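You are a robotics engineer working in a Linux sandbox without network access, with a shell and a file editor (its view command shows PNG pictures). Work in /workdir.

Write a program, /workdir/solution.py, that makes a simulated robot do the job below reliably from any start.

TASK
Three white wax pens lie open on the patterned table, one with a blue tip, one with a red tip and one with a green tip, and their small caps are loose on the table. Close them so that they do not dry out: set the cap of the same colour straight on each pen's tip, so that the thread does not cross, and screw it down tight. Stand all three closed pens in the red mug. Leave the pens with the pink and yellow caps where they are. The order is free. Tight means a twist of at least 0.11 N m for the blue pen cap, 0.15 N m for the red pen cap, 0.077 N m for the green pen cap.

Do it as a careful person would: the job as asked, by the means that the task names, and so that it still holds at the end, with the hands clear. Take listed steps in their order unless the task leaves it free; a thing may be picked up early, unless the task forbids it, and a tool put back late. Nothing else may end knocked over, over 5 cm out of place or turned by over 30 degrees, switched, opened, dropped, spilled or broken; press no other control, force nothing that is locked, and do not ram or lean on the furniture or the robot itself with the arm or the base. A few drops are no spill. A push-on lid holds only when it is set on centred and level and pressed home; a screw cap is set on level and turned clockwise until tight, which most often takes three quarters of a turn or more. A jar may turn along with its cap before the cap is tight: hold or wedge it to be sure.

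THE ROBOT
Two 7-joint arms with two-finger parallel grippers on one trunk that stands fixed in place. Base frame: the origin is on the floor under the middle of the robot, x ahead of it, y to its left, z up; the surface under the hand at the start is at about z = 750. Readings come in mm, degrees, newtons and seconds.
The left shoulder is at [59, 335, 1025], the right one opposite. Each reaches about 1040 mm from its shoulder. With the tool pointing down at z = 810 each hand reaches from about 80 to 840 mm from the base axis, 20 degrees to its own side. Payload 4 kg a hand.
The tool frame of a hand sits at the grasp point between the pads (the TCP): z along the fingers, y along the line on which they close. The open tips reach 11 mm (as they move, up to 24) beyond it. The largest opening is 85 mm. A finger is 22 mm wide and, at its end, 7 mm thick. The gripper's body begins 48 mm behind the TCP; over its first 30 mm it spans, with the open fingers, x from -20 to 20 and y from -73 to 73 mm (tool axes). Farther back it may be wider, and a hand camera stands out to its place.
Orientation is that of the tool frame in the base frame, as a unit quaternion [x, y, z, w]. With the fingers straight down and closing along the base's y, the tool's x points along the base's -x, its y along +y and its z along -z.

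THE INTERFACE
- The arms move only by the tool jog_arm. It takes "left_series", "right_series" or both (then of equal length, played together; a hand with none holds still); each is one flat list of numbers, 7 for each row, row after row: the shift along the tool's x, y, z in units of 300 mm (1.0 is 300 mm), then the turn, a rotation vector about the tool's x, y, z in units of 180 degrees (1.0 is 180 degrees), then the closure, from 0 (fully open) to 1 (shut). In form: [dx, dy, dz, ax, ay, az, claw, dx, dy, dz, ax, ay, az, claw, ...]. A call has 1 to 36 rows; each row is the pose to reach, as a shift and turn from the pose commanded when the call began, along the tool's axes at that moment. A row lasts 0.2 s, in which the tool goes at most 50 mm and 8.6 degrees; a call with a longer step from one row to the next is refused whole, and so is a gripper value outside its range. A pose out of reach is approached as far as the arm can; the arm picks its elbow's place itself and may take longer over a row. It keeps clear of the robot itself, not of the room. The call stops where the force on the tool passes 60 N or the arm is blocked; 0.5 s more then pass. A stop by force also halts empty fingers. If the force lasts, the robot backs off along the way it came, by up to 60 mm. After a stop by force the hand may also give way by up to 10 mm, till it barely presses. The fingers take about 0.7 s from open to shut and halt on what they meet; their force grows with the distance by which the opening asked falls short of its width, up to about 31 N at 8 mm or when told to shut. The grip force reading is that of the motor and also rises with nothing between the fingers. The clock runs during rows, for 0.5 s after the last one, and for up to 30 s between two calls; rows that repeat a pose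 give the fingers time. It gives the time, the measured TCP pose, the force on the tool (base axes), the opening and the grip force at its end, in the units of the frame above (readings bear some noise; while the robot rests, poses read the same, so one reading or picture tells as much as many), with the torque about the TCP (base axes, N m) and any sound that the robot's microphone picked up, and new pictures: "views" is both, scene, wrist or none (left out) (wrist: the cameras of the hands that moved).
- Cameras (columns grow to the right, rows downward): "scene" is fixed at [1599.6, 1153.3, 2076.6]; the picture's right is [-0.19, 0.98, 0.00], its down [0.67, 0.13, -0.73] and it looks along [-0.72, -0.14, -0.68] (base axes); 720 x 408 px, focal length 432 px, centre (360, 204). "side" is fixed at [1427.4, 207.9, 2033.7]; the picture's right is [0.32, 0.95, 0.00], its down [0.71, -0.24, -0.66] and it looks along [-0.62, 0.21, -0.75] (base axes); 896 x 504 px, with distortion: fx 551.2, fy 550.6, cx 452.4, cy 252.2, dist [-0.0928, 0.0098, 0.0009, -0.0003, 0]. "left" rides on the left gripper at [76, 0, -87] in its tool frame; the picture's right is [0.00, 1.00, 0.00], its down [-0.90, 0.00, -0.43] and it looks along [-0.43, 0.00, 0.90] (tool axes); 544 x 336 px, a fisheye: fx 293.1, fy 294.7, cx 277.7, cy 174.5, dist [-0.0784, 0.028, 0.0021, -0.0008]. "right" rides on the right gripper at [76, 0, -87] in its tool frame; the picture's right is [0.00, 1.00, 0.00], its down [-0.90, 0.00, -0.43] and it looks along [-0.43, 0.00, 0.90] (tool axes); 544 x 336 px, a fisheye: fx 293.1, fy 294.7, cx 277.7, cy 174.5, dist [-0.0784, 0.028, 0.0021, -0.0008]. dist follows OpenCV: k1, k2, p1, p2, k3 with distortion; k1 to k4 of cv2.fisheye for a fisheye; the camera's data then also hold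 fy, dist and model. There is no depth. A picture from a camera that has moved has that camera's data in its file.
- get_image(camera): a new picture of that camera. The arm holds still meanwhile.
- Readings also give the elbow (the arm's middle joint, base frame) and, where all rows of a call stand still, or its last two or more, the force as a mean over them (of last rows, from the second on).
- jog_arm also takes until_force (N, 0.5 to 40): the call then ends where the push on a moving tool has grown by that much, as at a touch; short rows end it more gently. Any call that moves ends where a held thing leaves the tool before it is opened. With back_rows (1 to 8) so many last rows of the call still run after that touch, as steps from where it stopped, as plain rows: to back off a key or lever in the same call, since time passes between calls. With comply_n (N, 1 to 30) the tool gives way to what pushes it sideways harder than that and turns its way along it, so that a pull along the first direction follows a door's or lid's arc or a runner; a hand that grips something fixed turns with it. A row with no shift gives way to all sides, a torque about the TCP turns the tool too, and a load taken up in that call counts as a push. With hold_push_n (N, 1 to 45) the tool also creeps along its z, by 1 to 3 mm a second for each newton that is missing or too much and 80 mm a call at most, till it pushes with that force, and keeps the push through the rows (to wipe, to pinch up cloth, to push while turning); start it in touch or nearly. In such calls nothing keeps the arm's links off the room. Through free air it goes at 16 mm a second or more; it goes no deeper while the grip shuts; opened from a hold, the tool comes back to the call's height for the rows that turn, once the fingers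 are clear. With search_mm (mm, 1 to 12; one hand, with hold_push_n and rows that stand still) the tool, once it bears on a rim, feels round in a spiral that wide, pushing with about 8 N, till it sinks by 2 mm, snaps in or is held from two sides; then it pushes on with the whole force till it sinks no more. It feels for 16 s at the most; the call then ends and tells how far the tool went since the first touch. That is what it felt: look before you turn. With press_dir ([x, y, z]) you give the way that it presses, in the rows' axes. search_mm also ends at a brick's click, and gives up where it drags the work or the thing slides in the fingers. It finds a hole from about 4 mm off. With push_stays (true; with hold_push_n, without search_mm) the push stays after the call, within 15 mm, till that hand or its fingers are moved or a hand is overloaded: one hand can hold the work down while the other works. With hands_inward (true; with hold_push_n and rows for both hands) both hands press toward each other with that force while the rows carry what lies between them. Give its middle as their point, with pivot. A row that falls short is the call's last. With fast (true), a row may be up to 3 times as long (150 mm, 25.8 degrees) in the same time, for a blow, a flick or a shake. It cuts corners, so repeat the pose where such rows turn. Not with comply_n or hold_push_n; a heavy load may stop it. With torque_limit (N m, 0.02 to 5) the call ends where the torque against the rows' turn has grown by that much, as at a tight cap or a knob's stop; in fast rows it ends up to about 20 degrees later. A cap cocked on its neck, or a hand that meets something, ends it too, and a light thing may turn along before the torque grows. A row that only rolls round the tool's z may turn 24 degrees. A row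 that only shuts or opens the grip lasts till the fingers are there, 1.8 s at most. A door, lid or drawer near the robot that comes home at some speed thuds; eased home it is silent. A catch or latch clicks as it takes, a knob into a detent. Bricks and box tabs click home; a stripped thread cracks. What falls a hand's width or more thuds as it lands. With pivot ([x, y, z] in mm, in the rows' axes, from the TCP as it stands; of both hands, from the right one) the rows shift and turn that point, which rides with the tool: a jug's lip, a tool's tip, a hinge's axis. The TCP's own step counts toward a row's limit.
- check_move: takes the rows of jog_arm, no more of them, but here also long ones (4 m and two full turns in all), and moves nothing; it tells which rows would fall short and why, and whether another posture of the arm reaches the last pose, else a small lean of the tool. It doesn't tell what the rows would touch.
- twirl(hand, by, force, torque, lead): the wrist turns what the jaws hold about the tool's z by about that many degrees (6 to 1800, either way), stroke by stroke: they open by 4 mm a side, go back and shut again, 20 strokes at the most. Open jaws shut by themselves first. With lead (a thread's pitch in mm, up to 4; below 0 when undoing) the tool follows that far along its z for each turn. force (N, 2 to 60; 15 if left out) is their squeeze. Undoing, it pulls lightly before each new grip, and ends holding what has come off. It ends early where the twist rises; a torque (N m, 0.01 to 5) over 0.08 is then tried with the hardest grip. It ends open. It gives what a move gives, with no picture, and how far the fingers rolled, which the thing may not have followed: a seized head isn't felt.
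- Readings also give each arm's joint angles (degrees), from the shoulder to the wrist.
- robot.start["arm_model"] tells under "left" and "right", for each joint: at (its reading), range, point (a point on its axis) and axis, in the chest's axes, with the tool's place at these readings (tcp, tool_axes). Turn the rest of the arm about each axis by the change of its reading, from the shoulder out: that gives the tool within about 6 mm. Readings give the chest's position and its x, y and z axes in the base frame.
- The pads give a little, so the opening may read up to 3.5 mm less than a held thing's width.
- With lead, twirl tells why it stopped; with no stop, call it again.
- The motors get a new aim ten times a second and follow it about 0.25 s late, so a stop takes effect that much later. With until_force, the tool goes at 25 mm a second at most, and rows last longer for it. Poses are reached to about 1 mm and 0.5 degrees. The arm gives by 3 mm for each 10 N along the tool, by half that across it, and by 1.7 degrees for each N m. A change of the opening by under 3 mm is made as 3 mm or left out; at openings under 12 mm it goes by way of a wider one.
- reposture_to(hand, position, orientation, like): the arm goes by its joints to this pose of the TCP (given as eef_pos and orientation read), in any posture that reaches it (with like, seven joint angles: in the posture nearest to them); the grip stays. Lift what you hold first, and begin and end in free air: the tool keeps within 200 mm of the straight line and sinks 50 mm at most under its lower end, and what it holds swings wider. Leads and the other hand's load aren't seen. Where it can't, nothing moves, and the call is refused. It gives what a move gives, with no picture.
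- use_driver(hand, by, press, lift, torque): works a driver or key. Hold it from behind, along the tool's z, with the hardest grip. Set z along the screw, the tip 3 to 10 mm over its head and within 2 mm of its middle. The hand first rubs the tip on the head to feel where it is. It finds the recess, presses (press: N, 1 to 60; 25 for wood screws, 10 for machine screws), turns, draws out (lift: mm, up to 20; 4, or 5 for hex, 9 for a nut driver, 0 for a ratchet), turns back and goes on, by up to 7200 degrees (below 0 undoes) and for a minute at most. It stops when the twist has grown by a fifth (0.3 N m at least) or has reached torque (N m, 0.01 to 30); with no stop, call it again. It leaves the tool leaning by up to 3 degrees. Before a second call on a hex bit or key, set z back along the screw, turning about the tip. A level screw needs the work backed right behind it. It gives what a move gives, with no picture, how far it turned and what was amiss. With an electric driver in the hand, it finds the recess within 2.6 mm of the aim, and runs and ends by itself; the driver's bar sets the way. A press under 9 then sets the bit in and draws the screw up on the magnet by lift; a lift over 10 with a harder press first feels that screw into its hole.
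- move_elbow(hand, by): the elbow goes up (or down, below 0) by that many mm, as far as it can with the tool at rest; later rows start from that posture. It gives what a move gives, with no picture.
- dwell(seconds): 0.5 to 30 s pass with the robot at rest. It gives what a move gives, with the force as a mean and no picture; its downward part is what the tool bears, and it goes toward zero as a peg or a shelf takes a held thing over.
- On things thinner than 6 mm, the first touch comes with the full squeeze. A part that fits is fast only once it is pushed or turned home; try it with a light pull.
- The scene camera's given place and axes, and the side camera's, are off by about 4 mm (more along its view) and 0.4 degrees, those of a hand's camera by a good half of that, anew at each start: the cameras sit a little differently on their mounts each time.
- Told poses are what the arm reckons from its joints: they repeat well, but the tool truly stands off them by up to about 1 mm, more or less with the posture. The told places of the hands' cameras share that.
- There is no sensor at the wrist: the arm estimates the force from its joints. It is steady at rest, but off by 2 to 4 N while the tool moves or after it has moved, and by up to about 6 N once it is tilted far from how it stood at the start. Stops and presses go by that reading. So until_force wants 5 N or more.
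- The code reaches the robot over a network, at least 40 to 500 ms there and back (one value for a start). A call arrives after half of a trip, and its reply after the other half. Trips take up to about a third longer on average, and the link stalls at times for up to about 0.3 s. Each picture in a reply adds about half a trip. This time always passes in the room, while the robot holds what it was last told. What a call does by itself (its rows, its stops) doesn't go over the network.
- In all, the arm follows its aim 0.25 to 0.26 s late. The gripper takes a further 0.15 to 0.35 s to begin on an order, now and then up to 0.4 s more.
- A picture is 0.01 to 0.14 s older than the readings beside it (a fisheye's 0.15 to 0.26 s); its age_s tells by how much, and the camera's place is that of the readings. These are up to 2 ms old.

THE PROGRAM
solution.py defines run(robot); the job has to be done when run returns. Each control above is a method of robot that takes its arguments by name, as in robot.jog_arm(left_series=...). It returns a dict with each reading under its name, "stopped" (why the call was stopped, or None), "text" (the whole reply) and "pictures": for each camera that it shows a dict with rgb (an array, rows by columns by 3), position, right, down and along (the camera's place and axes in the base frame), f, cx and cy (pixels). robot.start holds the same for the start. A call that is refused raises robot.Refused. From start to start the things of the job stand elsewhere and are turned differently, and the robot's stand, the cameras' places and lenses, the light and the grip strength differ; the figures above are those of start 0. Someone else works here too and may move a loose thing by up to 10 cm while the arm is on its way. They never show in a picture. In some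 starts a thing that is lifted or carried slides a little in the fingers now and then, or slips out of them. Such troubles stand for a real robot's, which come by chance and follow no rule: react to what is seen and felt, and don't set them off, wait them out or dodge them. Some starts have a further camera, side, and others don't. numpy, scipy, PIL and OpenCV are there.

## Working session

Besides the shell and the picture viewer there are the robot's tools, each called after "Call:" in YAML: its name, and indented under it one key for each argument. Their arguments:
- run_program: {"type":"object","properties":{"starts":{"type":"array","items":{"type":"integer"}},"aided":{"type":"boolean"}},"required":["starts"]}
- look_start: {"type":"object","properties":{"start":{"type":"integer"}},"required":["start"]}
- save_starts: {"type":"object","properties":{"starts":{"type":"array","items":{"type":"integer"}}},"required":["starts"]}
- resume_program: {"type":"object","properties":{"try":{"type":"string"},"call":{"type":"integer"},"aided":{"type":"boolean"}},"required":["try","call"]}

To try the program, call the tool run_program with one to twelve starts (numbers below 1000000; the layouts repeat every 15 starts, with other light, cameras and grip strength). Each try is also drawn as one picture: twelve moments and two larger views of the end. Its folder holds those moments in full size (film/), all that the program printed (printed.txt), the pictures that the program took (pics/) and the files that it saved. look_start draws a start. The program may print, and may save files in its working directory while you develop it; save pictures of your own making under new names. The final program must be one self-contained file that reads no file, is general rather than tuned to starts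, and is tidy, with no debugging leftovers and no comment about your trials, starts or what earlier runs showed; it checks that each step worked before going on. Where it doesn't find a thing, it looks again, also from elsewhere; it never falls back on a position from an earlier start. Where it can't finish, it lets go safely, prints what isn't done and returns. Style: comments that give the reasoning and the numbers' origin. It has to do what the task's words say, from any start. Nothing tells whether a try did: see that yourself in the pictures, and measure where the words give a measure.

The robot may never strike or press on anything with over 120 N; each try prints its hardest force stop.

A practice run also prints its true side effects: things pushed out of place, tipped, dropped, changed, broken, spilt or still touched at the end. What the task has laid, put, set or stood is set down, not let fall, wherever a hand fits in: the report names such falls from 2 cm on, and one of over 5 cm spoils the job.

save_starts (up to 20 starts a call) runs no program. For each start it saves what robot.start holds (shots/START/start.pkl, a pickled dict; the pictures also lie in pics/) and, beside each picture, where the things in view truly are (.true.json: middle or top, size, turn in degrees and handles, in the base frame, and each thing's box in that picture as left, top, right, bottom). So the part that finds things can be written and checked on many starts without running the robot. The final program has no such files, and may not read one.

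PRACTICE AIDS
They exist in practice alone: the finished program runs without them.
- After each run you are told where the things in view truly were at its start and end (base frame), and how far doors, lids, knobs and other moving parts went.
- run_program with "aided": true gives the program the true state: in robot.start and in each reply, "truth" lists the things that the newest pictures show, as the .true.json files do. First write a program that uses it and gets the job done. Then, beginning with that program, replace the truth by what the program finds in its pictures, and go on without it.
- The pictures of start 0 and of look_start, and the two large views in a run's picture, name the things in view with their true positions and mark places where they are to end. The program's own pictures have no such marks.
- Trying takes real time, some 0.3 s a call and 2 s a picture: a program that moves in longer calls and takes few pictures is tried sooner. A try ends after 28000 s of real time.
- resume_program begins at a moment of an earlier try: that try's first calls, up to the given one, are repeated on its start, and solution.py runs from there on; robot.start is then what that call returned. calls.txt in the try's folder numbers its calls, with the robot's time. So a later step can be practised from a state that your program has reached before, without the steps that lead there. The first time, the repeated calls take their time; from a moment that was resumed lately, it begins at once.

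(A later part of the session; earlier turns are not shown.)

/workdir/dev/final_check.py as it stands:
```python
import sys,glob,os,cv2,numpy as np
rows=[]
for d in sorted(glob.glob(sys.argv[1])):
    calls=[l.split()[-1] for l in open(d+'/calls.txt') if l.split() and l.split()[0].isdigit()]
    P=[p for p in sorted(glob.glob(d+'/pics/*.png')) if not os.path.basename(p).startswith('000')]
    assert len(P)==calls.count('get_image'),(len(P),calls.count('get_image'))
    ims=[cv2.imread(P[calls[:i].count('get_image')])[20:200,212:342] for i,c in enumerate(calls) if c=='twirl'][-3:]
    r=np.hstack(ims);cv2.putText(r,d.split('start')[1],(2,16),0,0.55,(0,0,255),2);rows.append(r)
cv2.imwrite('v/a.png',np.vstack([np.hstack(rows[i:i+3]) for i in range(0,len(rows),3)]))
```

View /workdir/v/a.png

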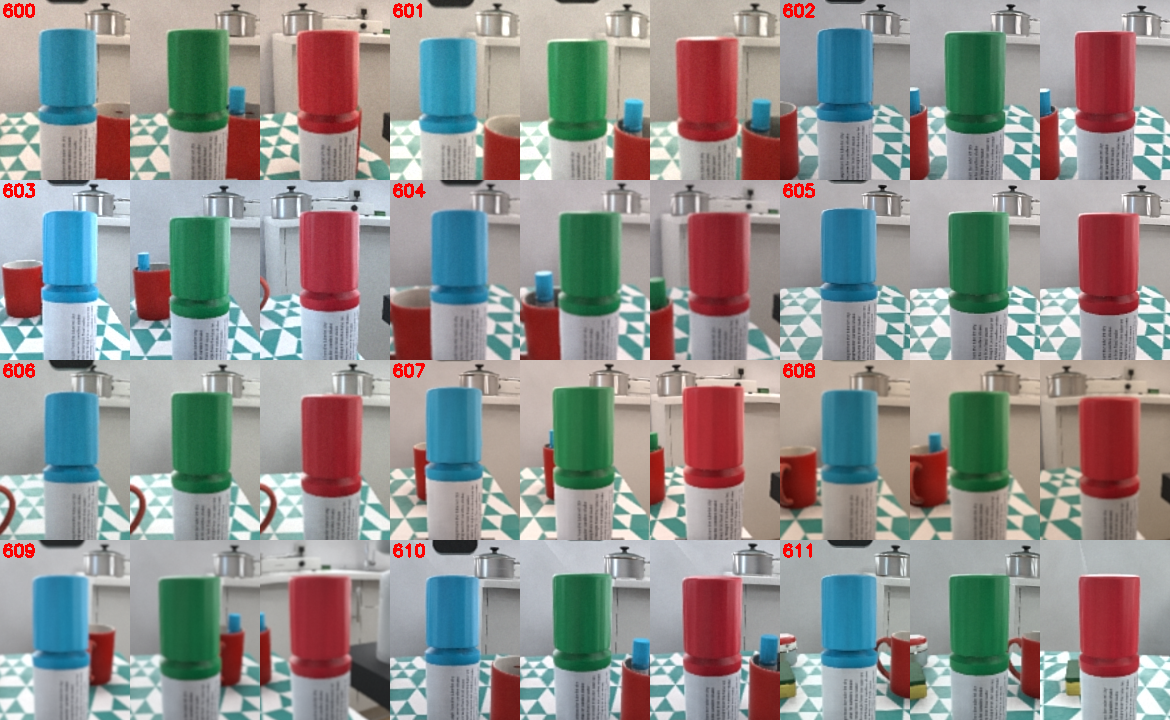

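Call:
run_program:
  starts: [612,613,614,7331,20417,58903,146279,281560,423118,690044,815672,937465]

```text
start 612: the program ran to its end; ended at 559 s after 229 calls; force stops 0; side effects: none; picture: runs/036_start612/film.png
truly, at the start (base frame, mm): blue wax pen middle [699.0, 63.0, 761.0], turned 110.0 degrees; mug top [385.0, -218.0, 757.0], turned -125.0 degrees; drying block middle [-87.0, 2068.0, 823.0], turned -104.0 degrees; red wax pen middle [385.0, 230.0, 761.0], turned -90.0 degrees; green wax pen middle [385.0, 30.0, 761.0], turned -90.0 degrees; mug middle [375.0, -233.0, 797.0], turned -125.0 degrees; sponge middle [570.0, -320.0, 766.0]; blue pen cap middle [565.0, -90.0, 764.0], turned -90.0 degrees; green pen cap middle [360.0, -70.0, 764.0], turned -90.0 degrees; red pen cap middle [360.0, 130.0, 764.0], turned -90.0 degrees; dial middle [570.0, -450.0, 798.0], turned to 0.0 degrees (shut 0.0, open 355.0); kitchen timer middle [570.0, -450.0, 767.0], turned -90.0 degrees; plain candle middle [679.0, 158.0, 761.0], turned 101.0 degrees; stained paper towel middle [678.0, 87.0, 750.0], its own corners [[796.0, 75.0, 750.0], [638.0, 198.0, 750.0], [561.0, 99.0, 750.0], [719.0, -24.0, 750.0]], 100% lying open; crumpled tissue middle [773.0, 10.0, 757.0]; smoked tumbler middle [830.0, -34.0, 791.0], turned -82.0 degrees
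truly, at the end (base frame, mm): blue wax pen middle [400.0, -233.0, 812.0], turned -9.0 degrees; mug top [385.0, -218.0, 757.0], turned -125.0 degrees; drying block middle [-87.0, 2068.0, 823.0], turned -104.0 degrees; red wax pen middle [388.0, -197.0, 812.0], turned -90.0 degrees; green wax pen middle [363.0, -218.0, 812.0], turned -10.0 degrees; blue pen cap middle [400.0, -233.0, 857.0], turned 67.0 degrees; green pen cap middle [363.0, -218.0, 858.0], turned 71.0 degrees; red pen cap middle [388.0, -197.0, 858.0], turned -8.0 degrees; mug middle [375.0, -233.0, 797.0], turned -125.0 degrees; dial middle [570.0, -450.0, 798.0], turned to 0.0 degrees (shut 0.0, open 355.0); sponge middle [570.0, -320.0, 766.0]; kitchen timer middle [570.0, -450.0, 767.0], turned -90.0 degrees; pink wax pen middle [610.0, 500.0, 761.0], turned 84.0 degrees; pink pen cap middle [655.0, 496.0, 761.0], turned 84.0 degrees; plain candle middle [679.0, 158.0, 761.0], turned 101.0 degrees; yellow wax pen middle [645.0, 558.0, 761.0], turned 97.0 degrees
truly, parts that move: dial turns from 0 (shut) to 355 (open) degrees: 0 at the start, 0 to 0 on the way, 0 at the end
Done: the blue pen is closed tight and stands in the mug
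Done: the green pen is closed tight and stands in the mug
Done: the red pen is closed tight and stands in the mug

start 613: the program ran to its end; ended at 557 s after 233 calls; force stops 0; side effects: none; picture: runs/036_start613/film.png
truly, at the start (base frame, mm): blue wax pen middle [799.0, 14.0, 761.0], turned 110.0 degrees; mug top [468.0, -259.0, 757.0], turned 139.0 degrees; drying block middle [-86.0, 2006.0, 823.0], turned 6.0 degrees; red wax pen middle [485.0, 180.0, 761.0], turned -90.0 degrees; green wax pen middle [485.0, -20.0, 761.0], turned -90.0 degrees; mug middle [454.0, -247.0, 797.0], turned 139.0 degrees; sponge middle [670.0, -370.0, 766.0]; blue pen cap middle [665.0, -140.0, 764.0], turned -90.0 degrees; green pen cap middle [460.0, -120.0, 764.0], turned -90.0 degrees; dial middle [670.0, -500.0, 798.0], turned to 0.0 degrees (shut 0.0, open 355.0); kitchen timer middle [670.0, -500.0, 767.0], turned -90.0 degrees; red pen cap middle [460.0, 80.0, 764.0], turned -90.0 degrees
truly, at the end (base frame, mm): blue wax pen middle [447.0, -261.0, 812.0], turned 4.0 degrees; mug top [468.0, -259.0, 757.0], turned 140.0 degrees; drying block middle [-86.0, 2006.0, 823.0], turned 6.0 degrees; red wax pen middle [471.0, -239.0, 812.0], turned -89.0 degrees; green wax pen middle [483.0, -273.0, 812.0], turned -10.0 degrees; blue pen cap middle [447.0, -261.0, 858.0], turned 67.0 degrees; green pen cap middle [483.0, -273.0, 858.0], turned 100.0 degrees; red pen cap middle [471.0, -239.0, 858.0], turned -12.0 degrees; mug middle [454.0, -247.0, 797.0], turned 140.0 degrees; sponge middle [670.0, -370.0, 766.0]; dial middle [670.0, -500.0, 798.0], turned to 0.0 degrees (shut 0.0, open 355.0); kitchen timer middle [670.0, -500.0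, 767.0], turned -90.0 degrees; pink wax pen middle [710.0, 451.0, 761.0], turned 84.0 degrees
truly, parts that move: dial turns from 0 (shut) to 355 (open) degrees: 0 at the start, 0 to 0 on the way, 0 at the end
Done: the blue pen is closed tight and stands in the mug
Done: the green pen is closed tight and stands in the mug
Done: the red pen is closed tight and stands in the mug

start 614: the program ran to its end; ended at 497 s after 221 calls; force stops 0; side effects: none; picture: runs/036_start614/film.png
truly, at the start (base frame, mm): blue wax pen middle [699.0, 63.0, 761.0], turned 110.0 degrees; mug top [670.0, -169.0, 757.0], turned -25.0 degrees; drying block middle [-191.0, 2048.0, 823.0], turned 33.0 degrees; red wax pen middle [385.0, 230.0, 761.0], turned -90.0 degrees; green wax pen middle [385.0, 30.0, 761.0], turned -90.0 degrees; blue pen cap middle [565.0, -90.0, 764.0], turned -90.0 degrees; mug middle [686.0, -177.0, 797.0], turned -25.0 degrees; sponge middle [570.0, -320.0, 766.0]; green pen cap middle [360.0, -70.0, 764.0], turned -90.0 degrees; red pen cap middle [360.0, 130.0, 764.0], turned -90.0 degrees; plain candle middle [679.0, 158.0, 761.0], turned 101.0 degrees; dial middle [570.0, -450.0, 798.0], turned to 0.0 degrees (shut 0.0, open 355.0); stained paper towel middle [678.0, 87.0, 750.0], its own corners [[796.0, 75.0, 750.0], [638.0, 198.0, 750.0], [561.0, 99.0, 750.0], [719.0, -24.0, 750.0]], 100% lying open; kitchen timer middle [570.0, -450.0, 767.0], turned -90.0 degrees; crumpled tissue middle [773.0, 10.0, 757.0]; gold palette middle [781.0, 245.0, 756.0], turned -90.0 degrees
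truly, at the end (base frame, mm): blue wax pen middle [651.0, -176.0, 812.0], turned 17.0 degrees; mug top [670.0, -169.0, 757.0], turned -25.0 degrees; drying block middle [-191.0, 2048.0, 823.0], turned 33.0 degrees; red wax pen middle [671.0, -147.0, 812.0], turned 105.0 degrees; green wax pen middle [689.0, -180.0, 812.0], turned 15.0 degrees; dial middle [570.0, -450.0, 798.0], turned to 0.0 degrees (shut 0.0, open 355.0); sponge middle [570.0, -320.0, 766.0]; kitchen timer middle [570.0, -450.0, 767.0], turned -90.0 degrees; blue pen cap middle [651.0, -176.0, 858.0], turned 95.0 degrees; green pen cap middle [689.0, -180.0, 857.0], turned 102.0 degrees; red pen cap middle [671.0, -147.0, 858.0], turned -178.0 degrees; pink wax pen middle [610.0, 500.0, 761.0], turned 84.0 degrees; mug middle [686.0, -177.0, 797.0], turned -25.0 degrees; pink pen cap middle [655.0, 496.0, 761.0], turned 84.0 degrees; plain candle middle [679.0, 158.0, 761.0], turned 101.0 degrees; yellow wax pen middle [645.0, 558.0, 761.0], turned 97.0 degrees
truly, parts that move: dial turns from 0 (shut) to 355 (open) degrees: 0 at the start, 0 to 0 on the way, 0 at the end
Done: the blue pen is closed tight and stands in the mug
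Done: the green pen is closed tight and stands in the mug
Done: the red pen is closed tight and stands in the mug

start 7331: the program ran to its end; ended at 481 s after 246 calls; force stops 0; side effects: none; picture: runs/036_start7331/film.png
truly, at the start (base frame, mm): blue wax pen middle [699.0, 63.0, 761.0], turned 110.0 degrees; mug top [336.0, -289.0, 757.0], turned -35.0 degrees; drying block middle [-141.0, 2073.0, 823.0], turned -87.0 degrees; red wax pen middle [385.0, 230.0, 761.0], turned -90.0 degrees; green wax pen middle [385.0, 30.0, 761.0], turned -90.0 degrees; red pen cap middle [360.0, 130.0, 764.0], turned -90.0 degrees; mug middle [351.0, -299.0, 797.0], turned -35.0 degrees; plain candle middle [679.0, 158.0, 761.0], turned 101.0 degrees; green pen cap middle [360.0, -70.0, 764.0], turned -90.0 degrees; blue pen cap middle [565.0, -90.0, 764.0], turned -90.0 degrees; stained paper towel middle [678.0, 87.0, 750.0], its own corners [[796.0, 75.0, 750.0], [638.0, 198.0, 750.0], [561.0, 99.0, 750.0], [719.0, -24.0, 750.0]], 100% lying open; sponge middle [570.0, -320.0, 766.0]; pink wax pen middle [610.0, 500.0, 761.0], turned 84.0 degrees; gold palette middle [781.0, 245.0, 756.0], turned -90.0 degrees; paper tissue middle [752.0, 356.0, 750.0], its own corners [[809.0, 402.0, 750.0], [689.0, 395.0, 750.0], [695.0, 310.0, 750.0], [814.0, 317.0, 750.0]], 100% lying open; cotton bud middle [721.0, 430.0, 752.0], turned 82.0 degrees
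truly, at the end (base frame, mm): blue wax pen middle [316.0, -290.0, 812.0], turned -9.0 degrees; mug top [336.0, -289.0, 757.0], turned -35.0 degrees; drying block middle [-141.0, 2073.0, 823.0], turned -87.0 degrees; red wax pen middle [341.0, -267.0, 812.0], turned -89.0 degrees; green wax pen middle [351.0, -301.0, 812.0], turned -11.0 degrees; green pen cap middle [351.0, -301.0, 857.0], turned 66.0 degrees; red pen cap middle [341.0, -267.0, 857.0], turned -14.0 degrees; blue pen cap middle [316.0, -290.0, 858.0], turned 67.0 degrees; mug middle [351.0, -299.0, 797.0], turned -35.0 degrees; dial middle [570.0, -450.0, 798.0], turned to 0.0 degrees (shut 0.0, open 355.0); sponge middle [570.0, -320.0, 766.0]; kitchen timer middle [570.0, -450.0, 767.0], turned -90.0 degrees; pink wax pen middle [610.0, 500.0, 761.0], turned 84.0 degrees; pink pen cap middle [655.0, 496.0, 761.0], turned 84.0 degrees; plain candle middle [679.0, 158.0, 761.0], turned 101.0 degrees; yellow wax pen middle [645.0, 558.0, 761.0], turned 97.0 degrees
truly, parts that move: dial turns from 0 (shut) to 355 (open) degrees: 0 at the start, 0 to 0 on the way, 0 at the end
Done: the blue pen is closed tight and stands in the mug
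Done: the green pen is closed tight and stands in the mug
Done: the red pen is closed tight and stands in the mug

start 20417: the program ran to its end; ended at 510 s after 228 calls; force stops 0; side effects: none; picture: runs/036_start20417/film.png
truly, at the start (base frame, mm): blue wax pen middle [749.0, 13.0, 761.0], turned 110.0 degrees; mug top [556.0, -224.0, 757.0], turned -16.0 degrees; drying block middle [-115.0, 2008.0, 823.0], turned -16.0 degrees; red wax pen middle [435.0, 180.0, 761.0], turned -90.0 degrees; green wax pen middle [435.0, -20.0, 761.0], turned -90.0 degrees; mug middle [573.0, -229.0, 797.0], turned -16.0 degrees; sponge middle [620.0, -370.0, 766.0]; dial middle [620.0, -500.0, 798.0], turned to 0.0 degrees (shut 0.0, open 355.0); kitchen timer middle [620.0, -500.0, 767.0], turned -90.0 degrees; red pen cap middle [410.0, 80.0, 764.0], turned -90.0 degrees; blue pen cap middle [615.0, -140.0, 764.0], turned -90.0 degrees; green pen cap middle [410.0, -120.0, 764.0], turned -90.0 degrees; plain candle middle [729.0, 108.0, 761.0], turned 101.0 degrees
truly, at the end (base frame, mm): blue wax pen middle [537.0, -230.0, 812.0], turned 4.0 degrees; mug top [556.0, -224.0, 757.0], turned -16.0 degrees; drying block middle [-115.0, 2008.0, 823.0], turned -16.0 degrees; red wax pen middle [560.0, -203.0, 812.0], turned 90.0 degrees; green wax pen middle [572.0, -237.0, 812.0], turned 0.0 degrees; blue pen cap middle [537.0, -230.0, 857.0], turned 162.0 degrees; green pen cap middle [572.0, -237.0, 857.0], turned 76.0 degrees; red pen cap middle [560.0, -203.0, 858.0], turned 171.0 degrees; mug middle [573.0, -229.0, 797.0], turned -16.0 degrees; sponge middle [620.0, -370.0, 766.0]; dial middle [620.0, -500.0, 798.0], turned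 to 0.0 degrees (shut 0.0, open 355.0); kitchen timer middle [620.0, -500.0, 767.0], turned -90.0 degrees; pink wax pen middle [660.0, 450.0, 761.0], turned 84.0 degrees; pink pen cap middle [705.0, 446.0, 761.0], turned 84.0 degrees; short candle middle [650.0, 562.0, 761.0], turned 101.0 degrees; yellow wax pen middle [695.0, 508.0, 761.0], turned 97.0 degrees
truly, parts that move: dial turns from 0 (shut) to 355 (open) degrees: 0 at the start, 0 to 0 on the way, 0 at the end
Done: the blue pen is closed tight and stands in the mug
Done: the green pen is closed tight and stands in the mug
Done: the red pen is closed tight and stands in the mug

start 58903: the program ran to its end; ended at 541 s after 231 calls; force stops 0; side effects: none; picture: runs/036_start58903/film.png
truly, at the start (base frame, mm): blue wax pen middle [799.0, 13.0, 761.0], turned 110.0 degrees; mug top [468.0, -259.0, 757.0], turned 139.0 degrees; drying block middle [-86.0, 2006.0, 823.0], turned 6.0 degrees; red wax pen middle [485.0, 180.0, 761.0], turned -90.0 degrees; green wax pen middle [485.0, -20.0, 761.0], turned -90.0 degrees; mug middle [454.0, -247.0, 797.0], turned 139.0 degrees; red pen cap middle [460.0, 80.0, 764.0], turned -90.0 degrees; green pen cap middle [460.0, -120.0, 764.0], turned -90.0 degrees; sponge middle [670.0, -370.0, 766.0]; blue pen cap middle [665.0, -140.0, 764.0], turned -90.0 degrees; dial middle [670.0, -500.0, 798.0], turned to 0.0 degrees (shut 0.0, open 355.0); kitchen timer middle [670.0, -500.0, 767.0], turned -90.0 degrees; plain candle middle [779.0, 108.0, 761.0], turned 101.0 degrees
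truly, at the end (base frame, mm): blue wax pen middle [447.0, -262.0, 812.0], turned 4.0 degrees; mug top [468.0, -259.0, 757.0], turned 139.0 degrees; drying block middle [-86.0, 2006.0, 823.0], turned 6.0 degrees; red wax pen middle [472.0, -237.0, 812.0], turned -90.0 degrees; green wax pen middle [482.0, -273.0, 812.0], turned -11.0 degrees; blue pen cap middle [447.0, -262.0, 857.0], turned 66.0 degrees; green pen cap middle [482.0, -273.0, 858.0], turned 96.0 degrees; red pen cap middle [472.0, -237.0, 858.0], turned -15.0 degrees; mug middle [454.0, -247.0, 797.0], turned 139.0 degrees; sponge middle [670.0, -370.0, 766.0]; dial middle [670.0, -500.0, 798.0], turned to 0.0 degrees (shut 0.0, open 355.0); kitchen timer middle [670.0, -500.0, 767.0], turned -90.0 degrees; pink wax pen middle [710.0, 450.0, 761.0], turned 84.0 degrees
truly, parts that move: dial turns from 0 (shut) to 355 (open) degrees: 0 at the start, 0 to 0 on the way, 0 at the end
Done: the blue pen is closed tight and stands in the mug
Done: the green pen is closed tight and stands in the mug
Done: the red pen is closed tight and stands in the mug

start 146279: the program ran to its end; ended at 518 s after 229 calls; force stops 0; side effects: none; picture: runs/036_start146279/film.png
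truly, at the start (base frame, mm): blue wax pen middle [699.0, 63.0, 761.0], turned 110.0 degrees; mug top [670.0, -169.0, 757.0], turned -25.0 degrees; drying block middle [-191.0, 2048.0, 823.0], turned 33.0 degrees; red wax pen middle [385.0, 230.0, 761.0], turned -90.0 degrees; green wax pen middle [385.0, 30.0, 761.0], turned -90.0 degrees; blue pen cap middle [565.0, -90.0, 764.0], turned -90.0 degrees; mug middle [686.0, -177.0, 797.0], turned -25.0 degrees; red pen cap middle [360.0, 130.0, 764.0], turned -90.0 degrees; sponge middle [570.0, -320.0, 766.0]; green pen cap middle [360.0, -70.0, 764.0], turned -90.0 degrees; dial middle [570.0, -450.0, 798.0], turned to 0.0 degrees (shut 0.0, open 355.0); plain candle middle [679.0, 158.0, 761.0], turned 101.0 degrees; kitchen timer middle [570.0, -450.0, 767.0], turned -90.0 degrees; stained paper towel middle [678.0, 87.0, 750.0], its own corners [[796.0, 75.0, 750.0], [638.0, 198.0, 750.0], [561.0, 99.0, 750.0], [719.0, -24.0, 750.0]], 100% lying open; crumpled tissue middle [773.0, 10.0, 757.0]; smoked tumbler middle [830.0, -34.0, 791.0], turned -82.0 degrees
truly, at the end (base frame, mm): blue wax pen middle [689.0, -180.0, 812.0], turned 16.0 degrees; mug top [670.0, -169.0, 757.0], turned -25.0 degrees; drying block middle [-191.0, 2048.0, 823.0], turned 33.0 degrees; red wax pen middle [671.0, -149.0, 812.0], turned -76.0 degrees; green wax pen middle [653.0, -180.0, 812.0], turned 15.0 degrees; dial middle [570.0, -450.0, 798.0], turned to 0.0 degrees (shut 0.0, open 355.0); sponge middle [570.0, -320.0, 766.0]; kitchen timer middle [570.0, -450.0, 767.0], turned -90.0 degrees; green pen cap middle [653.0, -180.0, 858.0], turned 92.0 degrees; red pen cap middle [671.0, -149.0, 857.0], turned 1.0 degrees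; blue pen cap middle [689.0, -180.0, 857.0], turned 92.0 degrees; pink wax pen middle [610.0, 500.0, 761.0], turned 84.0 degrees; mug middle [686.0, -177.0, 797.0], turned -25.0 degrees; pink pen cap middle [655.0, 496.0, 761.0], turned 84.0 degrees; plain candle middle [679.0, 158.0, 761.0], turned 101.0 degrees; yellow wax pen middle [645.0, 558.0, 761.0], turned 97.0 degrees
truly, parts that move: dial turns from 0 (shut) to 355 (open) degrees: 0 at the start, 0 to 0 on the way, 0 at the end
Done: the blue pen is closed tight and stands in the mug
Done: the green pen is closed tight and stands in the mug
Done: the red pen is closed tight and stands in the mug

start 281560: the program ran to its end; ended at 550 s after 282 calls; force stops 0; side effects: none; picture: runs/036_start281560/film.png
truly, at the start (base frame, mm): blue wax pen middle [749.0, 63.0, 761.0], turned 110.0 degrees; mug top [377.0, -163.0, 757.0], turned -96.0 degrees; drying block middle [-9.0, 2060.0, 823.0], turned -49.0 degrees; red wax pen middle [435.0, 230.0, 761.0], turned -90.0 degrees; green wax pen middle [435.0, 30.0, 761.0], turned -90.0 degrees; mug middle [375.0, -181.0, 797.0], turned -96.0 degrees; red pen cap middle [410.0, 130.0, 764.0], turned -90.0 degrees; sponge middle [620.0, -320.0, 766.0]; green pen cap middle [410.0, -70.0, 764.0], turned -90.0 degrees; blue pen cap middle [615.0, -90.0, 764.0], turned -90.0 degrees; dial middle [620.0, -450.0, 798.0], turned to 0.0 degrees (shut 0.0, open 355.0); plain candle middle [729.0, 158.0, 761.0], turned 101.0 degrees; kitchen timer middle [620.0, -450.0, 767.0], turned -90.0 degrees; stained paper towel middle [728.0, 87.0, 750.0], its own corners [[846.0, 75.0, 750.0], [688.0, 198.0, 750.0], [611.0, 99.0,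 750.0], [769.0, -24.0, 750.0]], 100% lying open; pink wax pen middle [660.0, 500.0, 761.0], turned 84.0 degrees; gold palette middle [831.0, 245.0, 756.0], turned -90.0 degrees
truly, at the end (base frame, mm): blue wax pen middle [391.0, -178.0, 812.0], turned -5.0 degrees; mug top [377.0, -163.0, 757.0], turned -96.0 degrees; drying block middle [-9.0, 2060.0, 823.0], turned -49.0 degrees; red wax pen middle [382.0, -142.0, 812.0], turned -90.0 degrees; green wax pen middle [356.0, -164.0, 812.0], turned -10.0 degrees; blue pen cap middle [391.0, -178.0, 857.0], turned 89.0 degrees; green pen cap middle [356.0, -164.0, 858.0], turned 140.0 degrees; red pen cap middle [382.0, -142.0, 858.0], turned 18.0 degrees; mug middle [375.0, -181.0, 797.0], turned -96.0 degrees; dial middle [620.0, -450.0, 798.0], turned to 0.0 degrees (shut 0.0, open 355.0); sponge middle [620.0, -320.0, 766.0]; kitchen timer middle [620.0, -450.0, 767.0], turned -90.0 degrees; pink wax pen middle [660.0, 500.0, 761.0], turned 84.0 degrees; pink pen cap middle [705.0, 496.0, 761.0], turned 84.0 degrees; plain candle middle [729.0, 158.0, 761.0], turned 101.0 degrees; yellow wax pen middle [695.0, 558.0, 761.0], turned 97.0 degrees
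truly, parts that move: dial turns from 0 (shut) to 355 (open) degrees: 0 at the start, 0 to 0 on the way, 0 at the end
Trouble: the red cap slipped out of the right hand
Done: the blue pen is closed tight and stands in the mug
Done: the green pen is closed tight and stands in the mug
Done: the red pen is closed tight and stands in the mug

start 423118: the program ran to its end; ended at 534 s after 232 calls; force stops 0; side effects: none; picture: runs/036_start423118/film.png
truly, at the start (base frame, mm): blue wax pen middle [799.0, 14.0, 761.0], turned 110.0 degrees; mug top [468.0, -259.0, 757.0], turned 139.0 degrees; drying block middle [-86.0, 2006.0, 823.0], turned 6.0 degrees; red wax pen middle [485.0, 180.0, 761.0], turned -90.0 degrees; green wax pen middle [485.0, -20.0, 761.0], turned -90.0 degrees; mug middle [454.0, -247.0, 797.0], turned 139.0 degrees; green pen cap middle [460.0, -120.0, 764.0], turned -90.0 degrees; red pen cap middle [460.0, 80.0, 764.0], turned -90.0 degrees; blue pen cap middle [665.0, -140.0, 764.0], turned -90.0 degrees; sponge middle [670.0, -370.0, 766.0]; plain candle middle [779.0, 109.0, 761.0], turned 101.0 degrees; dial middle [670.0, -500.0, 798.0], turned to 0.0 degrees (shut 0.0, open 355.0); kitchen timer middle [670.0, -500.0, 767.0], turned -90.0 degrees; stained paper towel middle [778.0, 37.0, 750.0], its own corners [[895.0, 25.0, 750.0], [738.0, 148.0, 750.0], [661.0, 49.0, 750.0], [819.0, -74.0, 750.0]], 100% lying open; pink wax pen middle [710.0, 451.0, 761.0], turned 84.0 degrees
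truly, at the end (base frame, mm): blue wax pen middle [447.0, -262.0, 812.0], turned 4.0 degrees; mug top [468.0, -259.0, 757.0], turned 139.0 degrees; drying block middle [-86.0, 2006.0, 823.0], turned 6.0 degrees; red wax pen middle [473.0, -239.0, 812.0], turned -91.0 degrees; green wax pen middle [482.0, -274.0, 812.0], turned -10.0 degrees; blue pen cap middle [447.0, -262.0, 858.0], turned 67.0 degrees; green pen cap middle [482.0, -274.0, 858.0], turned 99.0 degrees; red pen cap middle [473.0, -239.0, 857.0], turned -4.0 degrees; mug middle [454.0, -247.0, 797.0], turned 139.0 degrees; sponge middle [670.0, -370.0, 766.0]; dial middle [670.0, -500.0, 798.0], turned to 0.0 degrees (shut 0.0, open 355.0); kitchen timer middle [670.0, -500.0, 767.0], turned -90.0 degrees; pink wax pen middle [710.0, 451.0, 761.0], turned 84.0 degrees
truly, parts that move: dial turns from 0 (shut) to 355 (open) degrees: 0 at the start, 0 to 0 on the way, 0 at the end
Done: the blue pen is closed tight and stands in the mug
Done: the green pen is closed tight and stands in the mug
Done: the red pen is closed tight and stands in the mug

start 690044: the program ran to its end; ended at 470 s after 223 calls; force stops 0; side effects: none; picture: runs/036_start690044/film.png
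truly, at the start (base frame, mm): blue wax pen middle [699.0, 63.0, 761.0], turned 110.0 degrees; mug top [670.0, -169.0, 757.0], turned -25.0 degrees; drying block middle [-191.0, 2048.0, 823.0], turned 33.0 degrees; red wax pen middle [385.0, 230.0, 761.0], turned -90.0 degrees; green wax pen middle [385.0, 30.0, 761.0], turned -90.0 degrees; blue pen cap middle [565.0, -90.0, 764.0], turned -90.0 degrees; mug middle [686.0, -177.0, 797.0], turned -25.0 degrees; sponge middle [570.0, -320.0, 766.0]; red pen cap middle [360.0, 130.0, 764.0], turned -90.0 degrees; green pen cap middle [360.0, -70.0, 764.0], turned -90.0 degrees; plain candle middle [679.0, 158.0, 761.0], turned 101.0 degrees; stained paper towel middle [678.0, 87.0, 750.0], its own corners [[796.0, 75.0, 750.0], [638.0, 198.0, 750.0], [561.0, 99.0, 750.0], [719.0, -24.0, 750.0]], 100% lying open; dial middle [570.0, -450.0, 798.0], turned to 0.0 degrees (shut 0.0, open 355.0); kitchen timer middle [570.0, -450.0, 767.0], turned -90.0 degrees; gold palette middle [781.0, 245.0, 756.0], turned -90.0 degrees; paper tissue middle [752.0, 356.0, 750.0], its own corners [[809.0, 402.0, 750.0], [689.0, 395.0, 750.0], [695.0, 310.0, 750.0], [814.0, 317.0, 750.0]], 100% lying open
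truly, at the end (base frame, mm): blue wax pen middle [652.0, -177.0, 812.0], turned 16.0 degrees; mug top [670.0, -169.0, 757.0], turned -25.0 degrees; drying block middle [-191.0, 2048.0, 823.0], turned 33.0 degrees; red wax pen middle [667.0, -147.0, 812.0], turned 105.0 degrees; green wax pen middle [688.0, -178.0, 812.0], turned 16.0 degrees; dial middle [570.0, -450.0, 798.0], turned to 0.0 degrees (shut 0.0, open 355.0); sponge middle [570.0, -320.0, 766.0]; kitchen timer middle [570.0, -450.0, 767.0], turned -90.0 degrees; blue pen cap middle [652.0, -177.0, 857.0], turned 91.0 degrees; red pen cap middle [667.0, -147.0, 857.0], turned 179.0 degrees; green pen cap middle [688.0, -178.0, 858.0], turned 93.0 degrees; pink wax pen middle [610.0, 500.0, 761.0], turned 84.0 degrees; mug middle [686.0, -177.0, 797.0], turned -25.0 degrees; pink pen cap middle [655.0, 496.0, 761.0], turned 84.0 degrees; plain candle middle [679.0, 158.0, 761.0], turned 101.0 degrees; yellow wax pen middle [645.0, 558.0, 761.0], turned 97.0 degrees
truly, parts that move: dial turns from 0 (shut) to 355 (open) degrees: 0 at the start, 0 to 0 on the way, 0 at the end
Done: the blue pen is closed tight and stands in the mug
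Done: the green pen is closed tight and stands in the mug
Done: the red pen is closed tight and stands in the mug

start 815672: the program ran to its end; ended at 501 s after 237 calls; force stops 0; side effects: none; picture: runs/036_start815672/film.png
truly, at the start (base frame, mm): blue wax pen middle [749.0, 13.0, 761.0], turned 110.0 degrees; mug top [556.0, -224.0, 757.0], turned -16.0 degrees; drying block middle [-115.0, 2008.0, 823.0], turned -16.0 degrees; red wax pen middle [435.0, 180.0, 761.0], turned -90.0 degrees; green wax pen middle [435.0, -20.0, 761.0], turned -90.0 degrees; mug middle [573.0, -229.0, 797.0], turned -16.0 degrees; green pen cap middle [410.0, -120.0, 764.0], turned -90.0 degrees; blue pen cap middle [615.0, -140.0, 764.0], turned -90.0 degrees; red pen cap middle [410.0, 80.0, 764.0], turned -90.0 degrees; sponge middle [620.0, -370.0, 766.0]; plain candle middle [729.0, 108.0, 761.0], turned 101.0 degrees; stained paper towel middle [728.0, 37.0, 750.0], its own corners [[846.0, 25.0, 750.0], [688.0, 148.0, 750.0], [611.0, 49.0, 750.0], [769.0, -74.0, 750.0]], 100% lying open; dial middle [620.0, -500.0, 798.0], turned to 0.0 degrees (shut 0.0, open 355.0); kitchen timer middle [620.0, -500.0, 767.0], turned -90.0 degrees; gold palette middle [831.0, 195.0, 756.0], turned -90.0 degrees; napkin scrap middle [825.0, 52.0, 750.0], its own corners [[811.0, 55.0, 750.0], [832.0, 39.0, 750.0], [839.0, 48.0, 750.0], [818.0, 65.0, 750.0]], 100% lying open
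truly, at the end (base frame, mm): blue wax pen middle [574.0, -237.0, 812.0], turned 3.0 degrees; mug top [556.0, -224.0, 757.0], turned -16.0 degrees; drying block middle [-115.0, 2008.0, 823.0], turned -16.0 degrees; red wax pen middle [558.0, -203.0, 812.0], turned -81.0 degrees; green wax pen middle [538.0, -232.0, 812.0], turned 0.0 degrees; green pen cap middle [538.0, -232.0, 858.0], turned 77.0 degrees; blue pen cap middle [574.0, -237.0, 857.0], turned 162.0 degrees; red pen cap middle [558.0, -203.0, 857.0], turned -4.0 degrees; mug middle [573.0, -229.0, 797.0], turned -16.0 degrees; sponge middle [620.0, -370.0, 766.0]; dial middle [620.0, -500.0, 798.0], turned to 0.0 degrees (shut 0.0, open 355.0); kitchen timer middle [620.0, -500.0, 767.0], turned -90.0 degrees; pink wax pen middle [660.0, 450.0, 761.0], turned 84.0 degrees; pink pen cap middle [705.0, 446.0, 761.0], turned 84.0 degrees; short candle middle [650.0, 562.0, 761.0], turned 101.0 degrees; yellow wax pen middle [695.0, 508.0, 761.0], turned 97.0 degrees
truly, parts that move: dial turns from 0 (shut) to 355 (open) degrees: 0 at the start, 0 to 0 on the way, 0 at the end
Done: the blue pen is closed tight and stands in the mug
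Done: the green pen is closed tight and stands in the mug
Done: the red pen is closed tight and stands in the mug

start 937465: the program ran to its end; ended at 466 s after 233 calls; force stops 0; side effects: none; picture: runs/036_start937465/film.png
truly, at the start (base frame, mm): blue wax pen middle [749.0, 63.0, 761.0], turned 110.0 degrees; mug top [377.0, -163.0, 757.0], turned -96.0 degrees; drying block middle [-9.0, 2060.0, 823.0], turned -49.0 degrees; red wax pen middle [435.0, 230.0, 761.0], turned -90.0 degrees; green wax pen middle [435.0, 30.0, 761.0], turned -90.0 degrees; mug middle [375.0, -181.0, 797.0], turned -96.0 degrees; green pen cap middle [410.0, -70.0, 764.0], turned -90.0 degrees; red pen cap middle [410.0, 130.0, 764.0], turned -90.0 degrees; blue pen cap middle [615.0, -90.0, 764.0], turned -90.0 degrees; plain candle middle [729.0, 158.0, 761.0], turned 101.0 degrees; stained paper towel middle [728.0, 87.0, 750.0], its own corners [[846.0, 75.0, 750.0], [688.0, 198.0, 750.0], [611.0, 99.0, 750.0], [769.0, -24.0, 750.0]], 100% lying open; sponge middle [620.0, -320.0, 766.0]; gold palette middle [831.0, 245.0, 756.0], turned -90.0 degrees; pink wax pen middle [660.0, 500.0, 761.0], turned 84.0 degrees; dial middle [620.0, -450.0, 798.0], turned to 0.0 degrees (shut 0.0, open 355.0); paper tissue middle [802.0, 356.0, 750.0], its own corners [[859.0, 402.0, 750.0], [739.0, 395.0, 750.0], [745.0, 310.0, 750.0], [864.0, 317.0, 750.0]], 100% lying open
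truly, at the end (base frame, mm): blue wax pen middle [392.0, -179.0, 812.0], turned -8.0 degrees; mug top [377.0, -163.0, 757.0], turned -96.0 degrees; drying block middle [-9.0, 2060.0, 823.0], turned -49.0 degrees; red wax pen middle [384.0, -143.0, 812.0], turned 79.0 degrees; green wax pen middle [358.0, -163.0, 812.0], turned -10.0 degrees; blue pen cap middle [392.0, -179.0, 858.0], turned 61.0 degrees; green pen cap middle [358.0, -163.0, 857.0], turned 140.0 degrees; red pen cap middle [384.0, -143.0, 858.0], turned 159.0 degrees; mug middle [375.0, -181.0, 797.0], turned -96.0 degrees; dial middle [620.0, -450.0, 798.0], turned to 0.0 degrees (shut 0.0, open 355.0); sponge middle [620.0, -320.0, 766.0]; kitchen timer middle [620.0, -450.0, 767.0], turned -90.0 degrees; pink wax pen middle [660.0, 500.0, 761.0], turned 84.0 degrees; pink pen cap middle [705.0, 496.0, 761.0], turned 84.0 degrees; yellow wax pen middle [695.0, 558.0, 761.0], turned 97.0 degrees; plain candle middle [729.0, 158.0, 761.0], turned 101.0 degrees
truly, parts that move: dial turns from 0 (shut) to 355 (open) degrees: 0 at the start, 0 to 0 on the way, 0 at the end
Done: the blue pen is closed tight and stands in the mug
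Done: the green pen is closed tight and stands in the mug
Done: the red pen is closed tight and stands in the mug
```

```bash
cd /workdir && python3 dev/final_check.py 'runs/036_*'; cmp solution.py dev/solution_035.py && echo same; for r in runs/03[56]_*; do echo -n "$(grep -c twirl $r/calls.txt) "; done; echo; grep -n -i "start[s ]*[0-9]\|trial\|practice\|truth\|debug" solution.py; tail -5 solution.py
```

```text
same
3 3 3 3 3 3 3 3 3 3 3 3 3 3 3 3 3 3 3 3 3 3 3 3 
                      ' not seen in the mug')


def run(robot):
    Job(robot).run()
```

View /workdir/v/a.png

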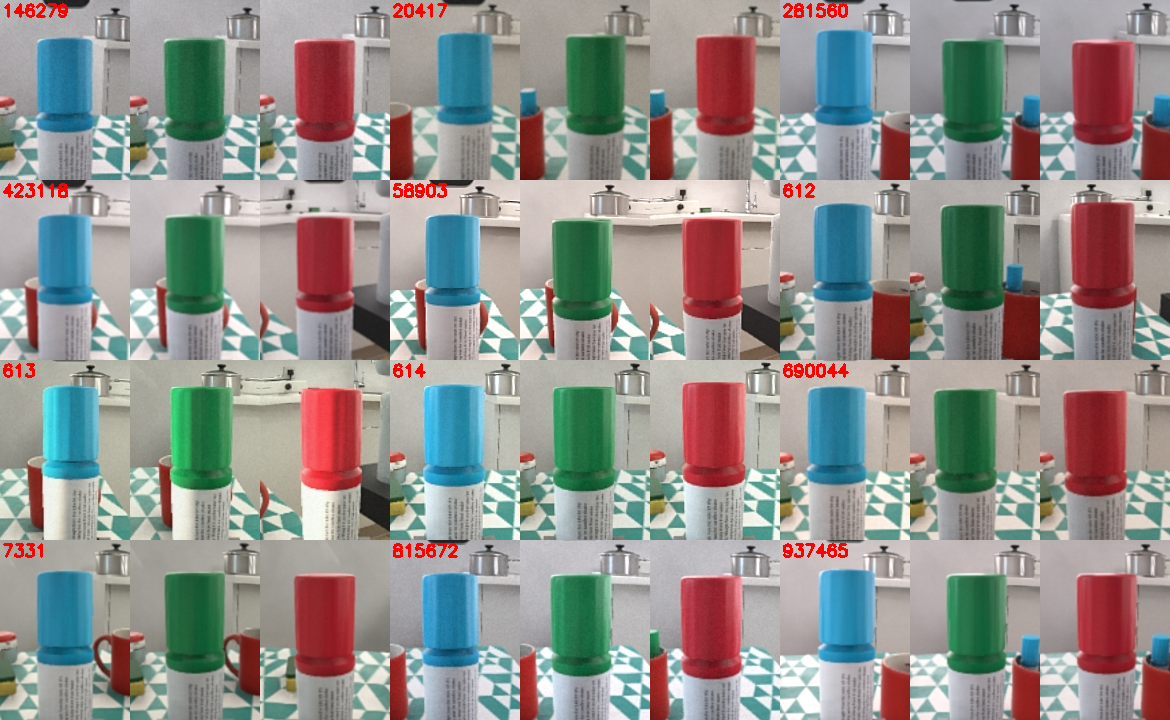

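View /workdir/runs/036_start281560/film.png

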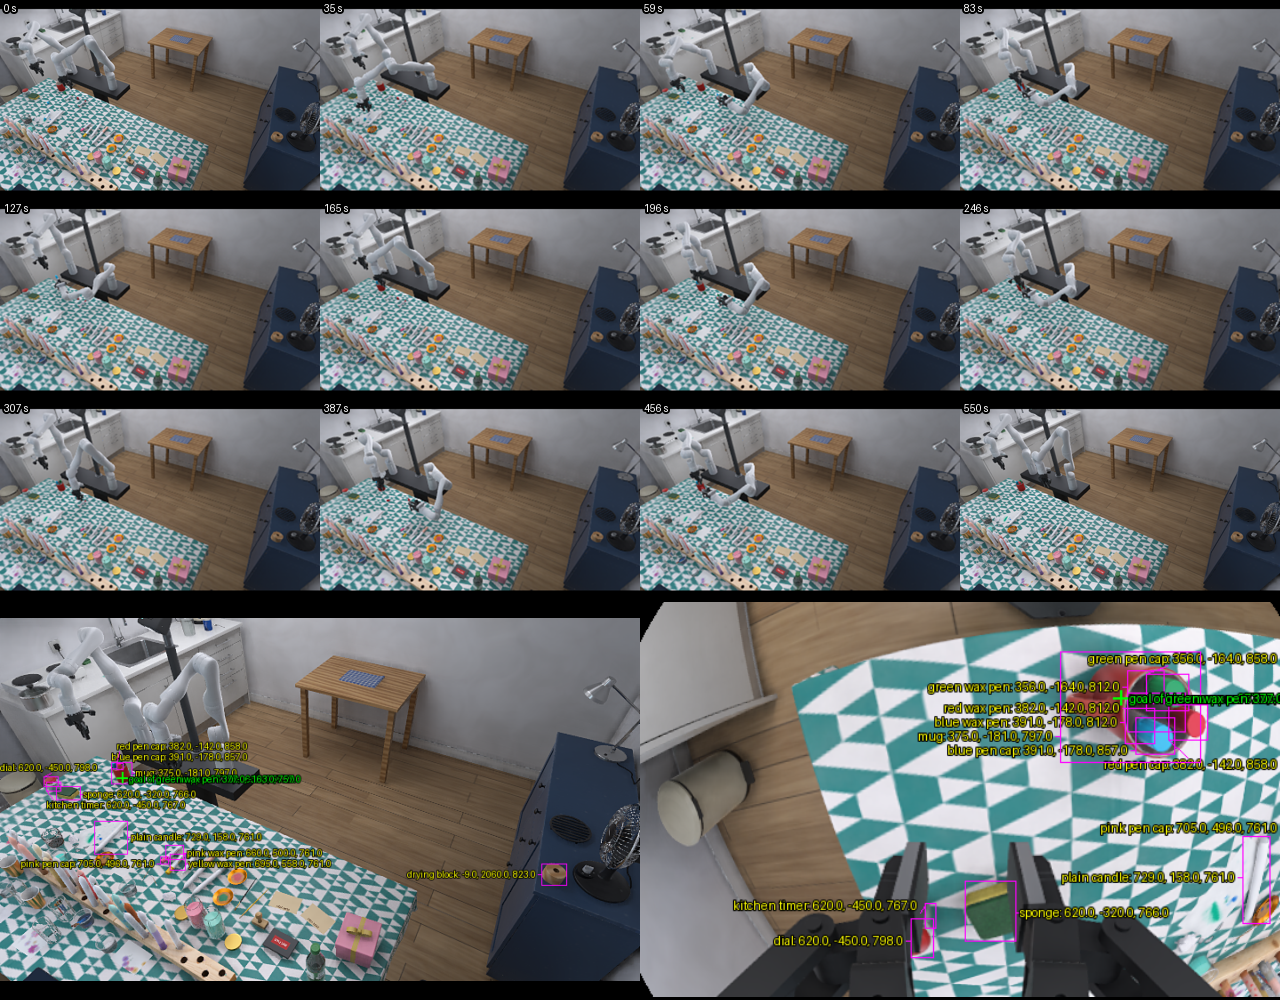

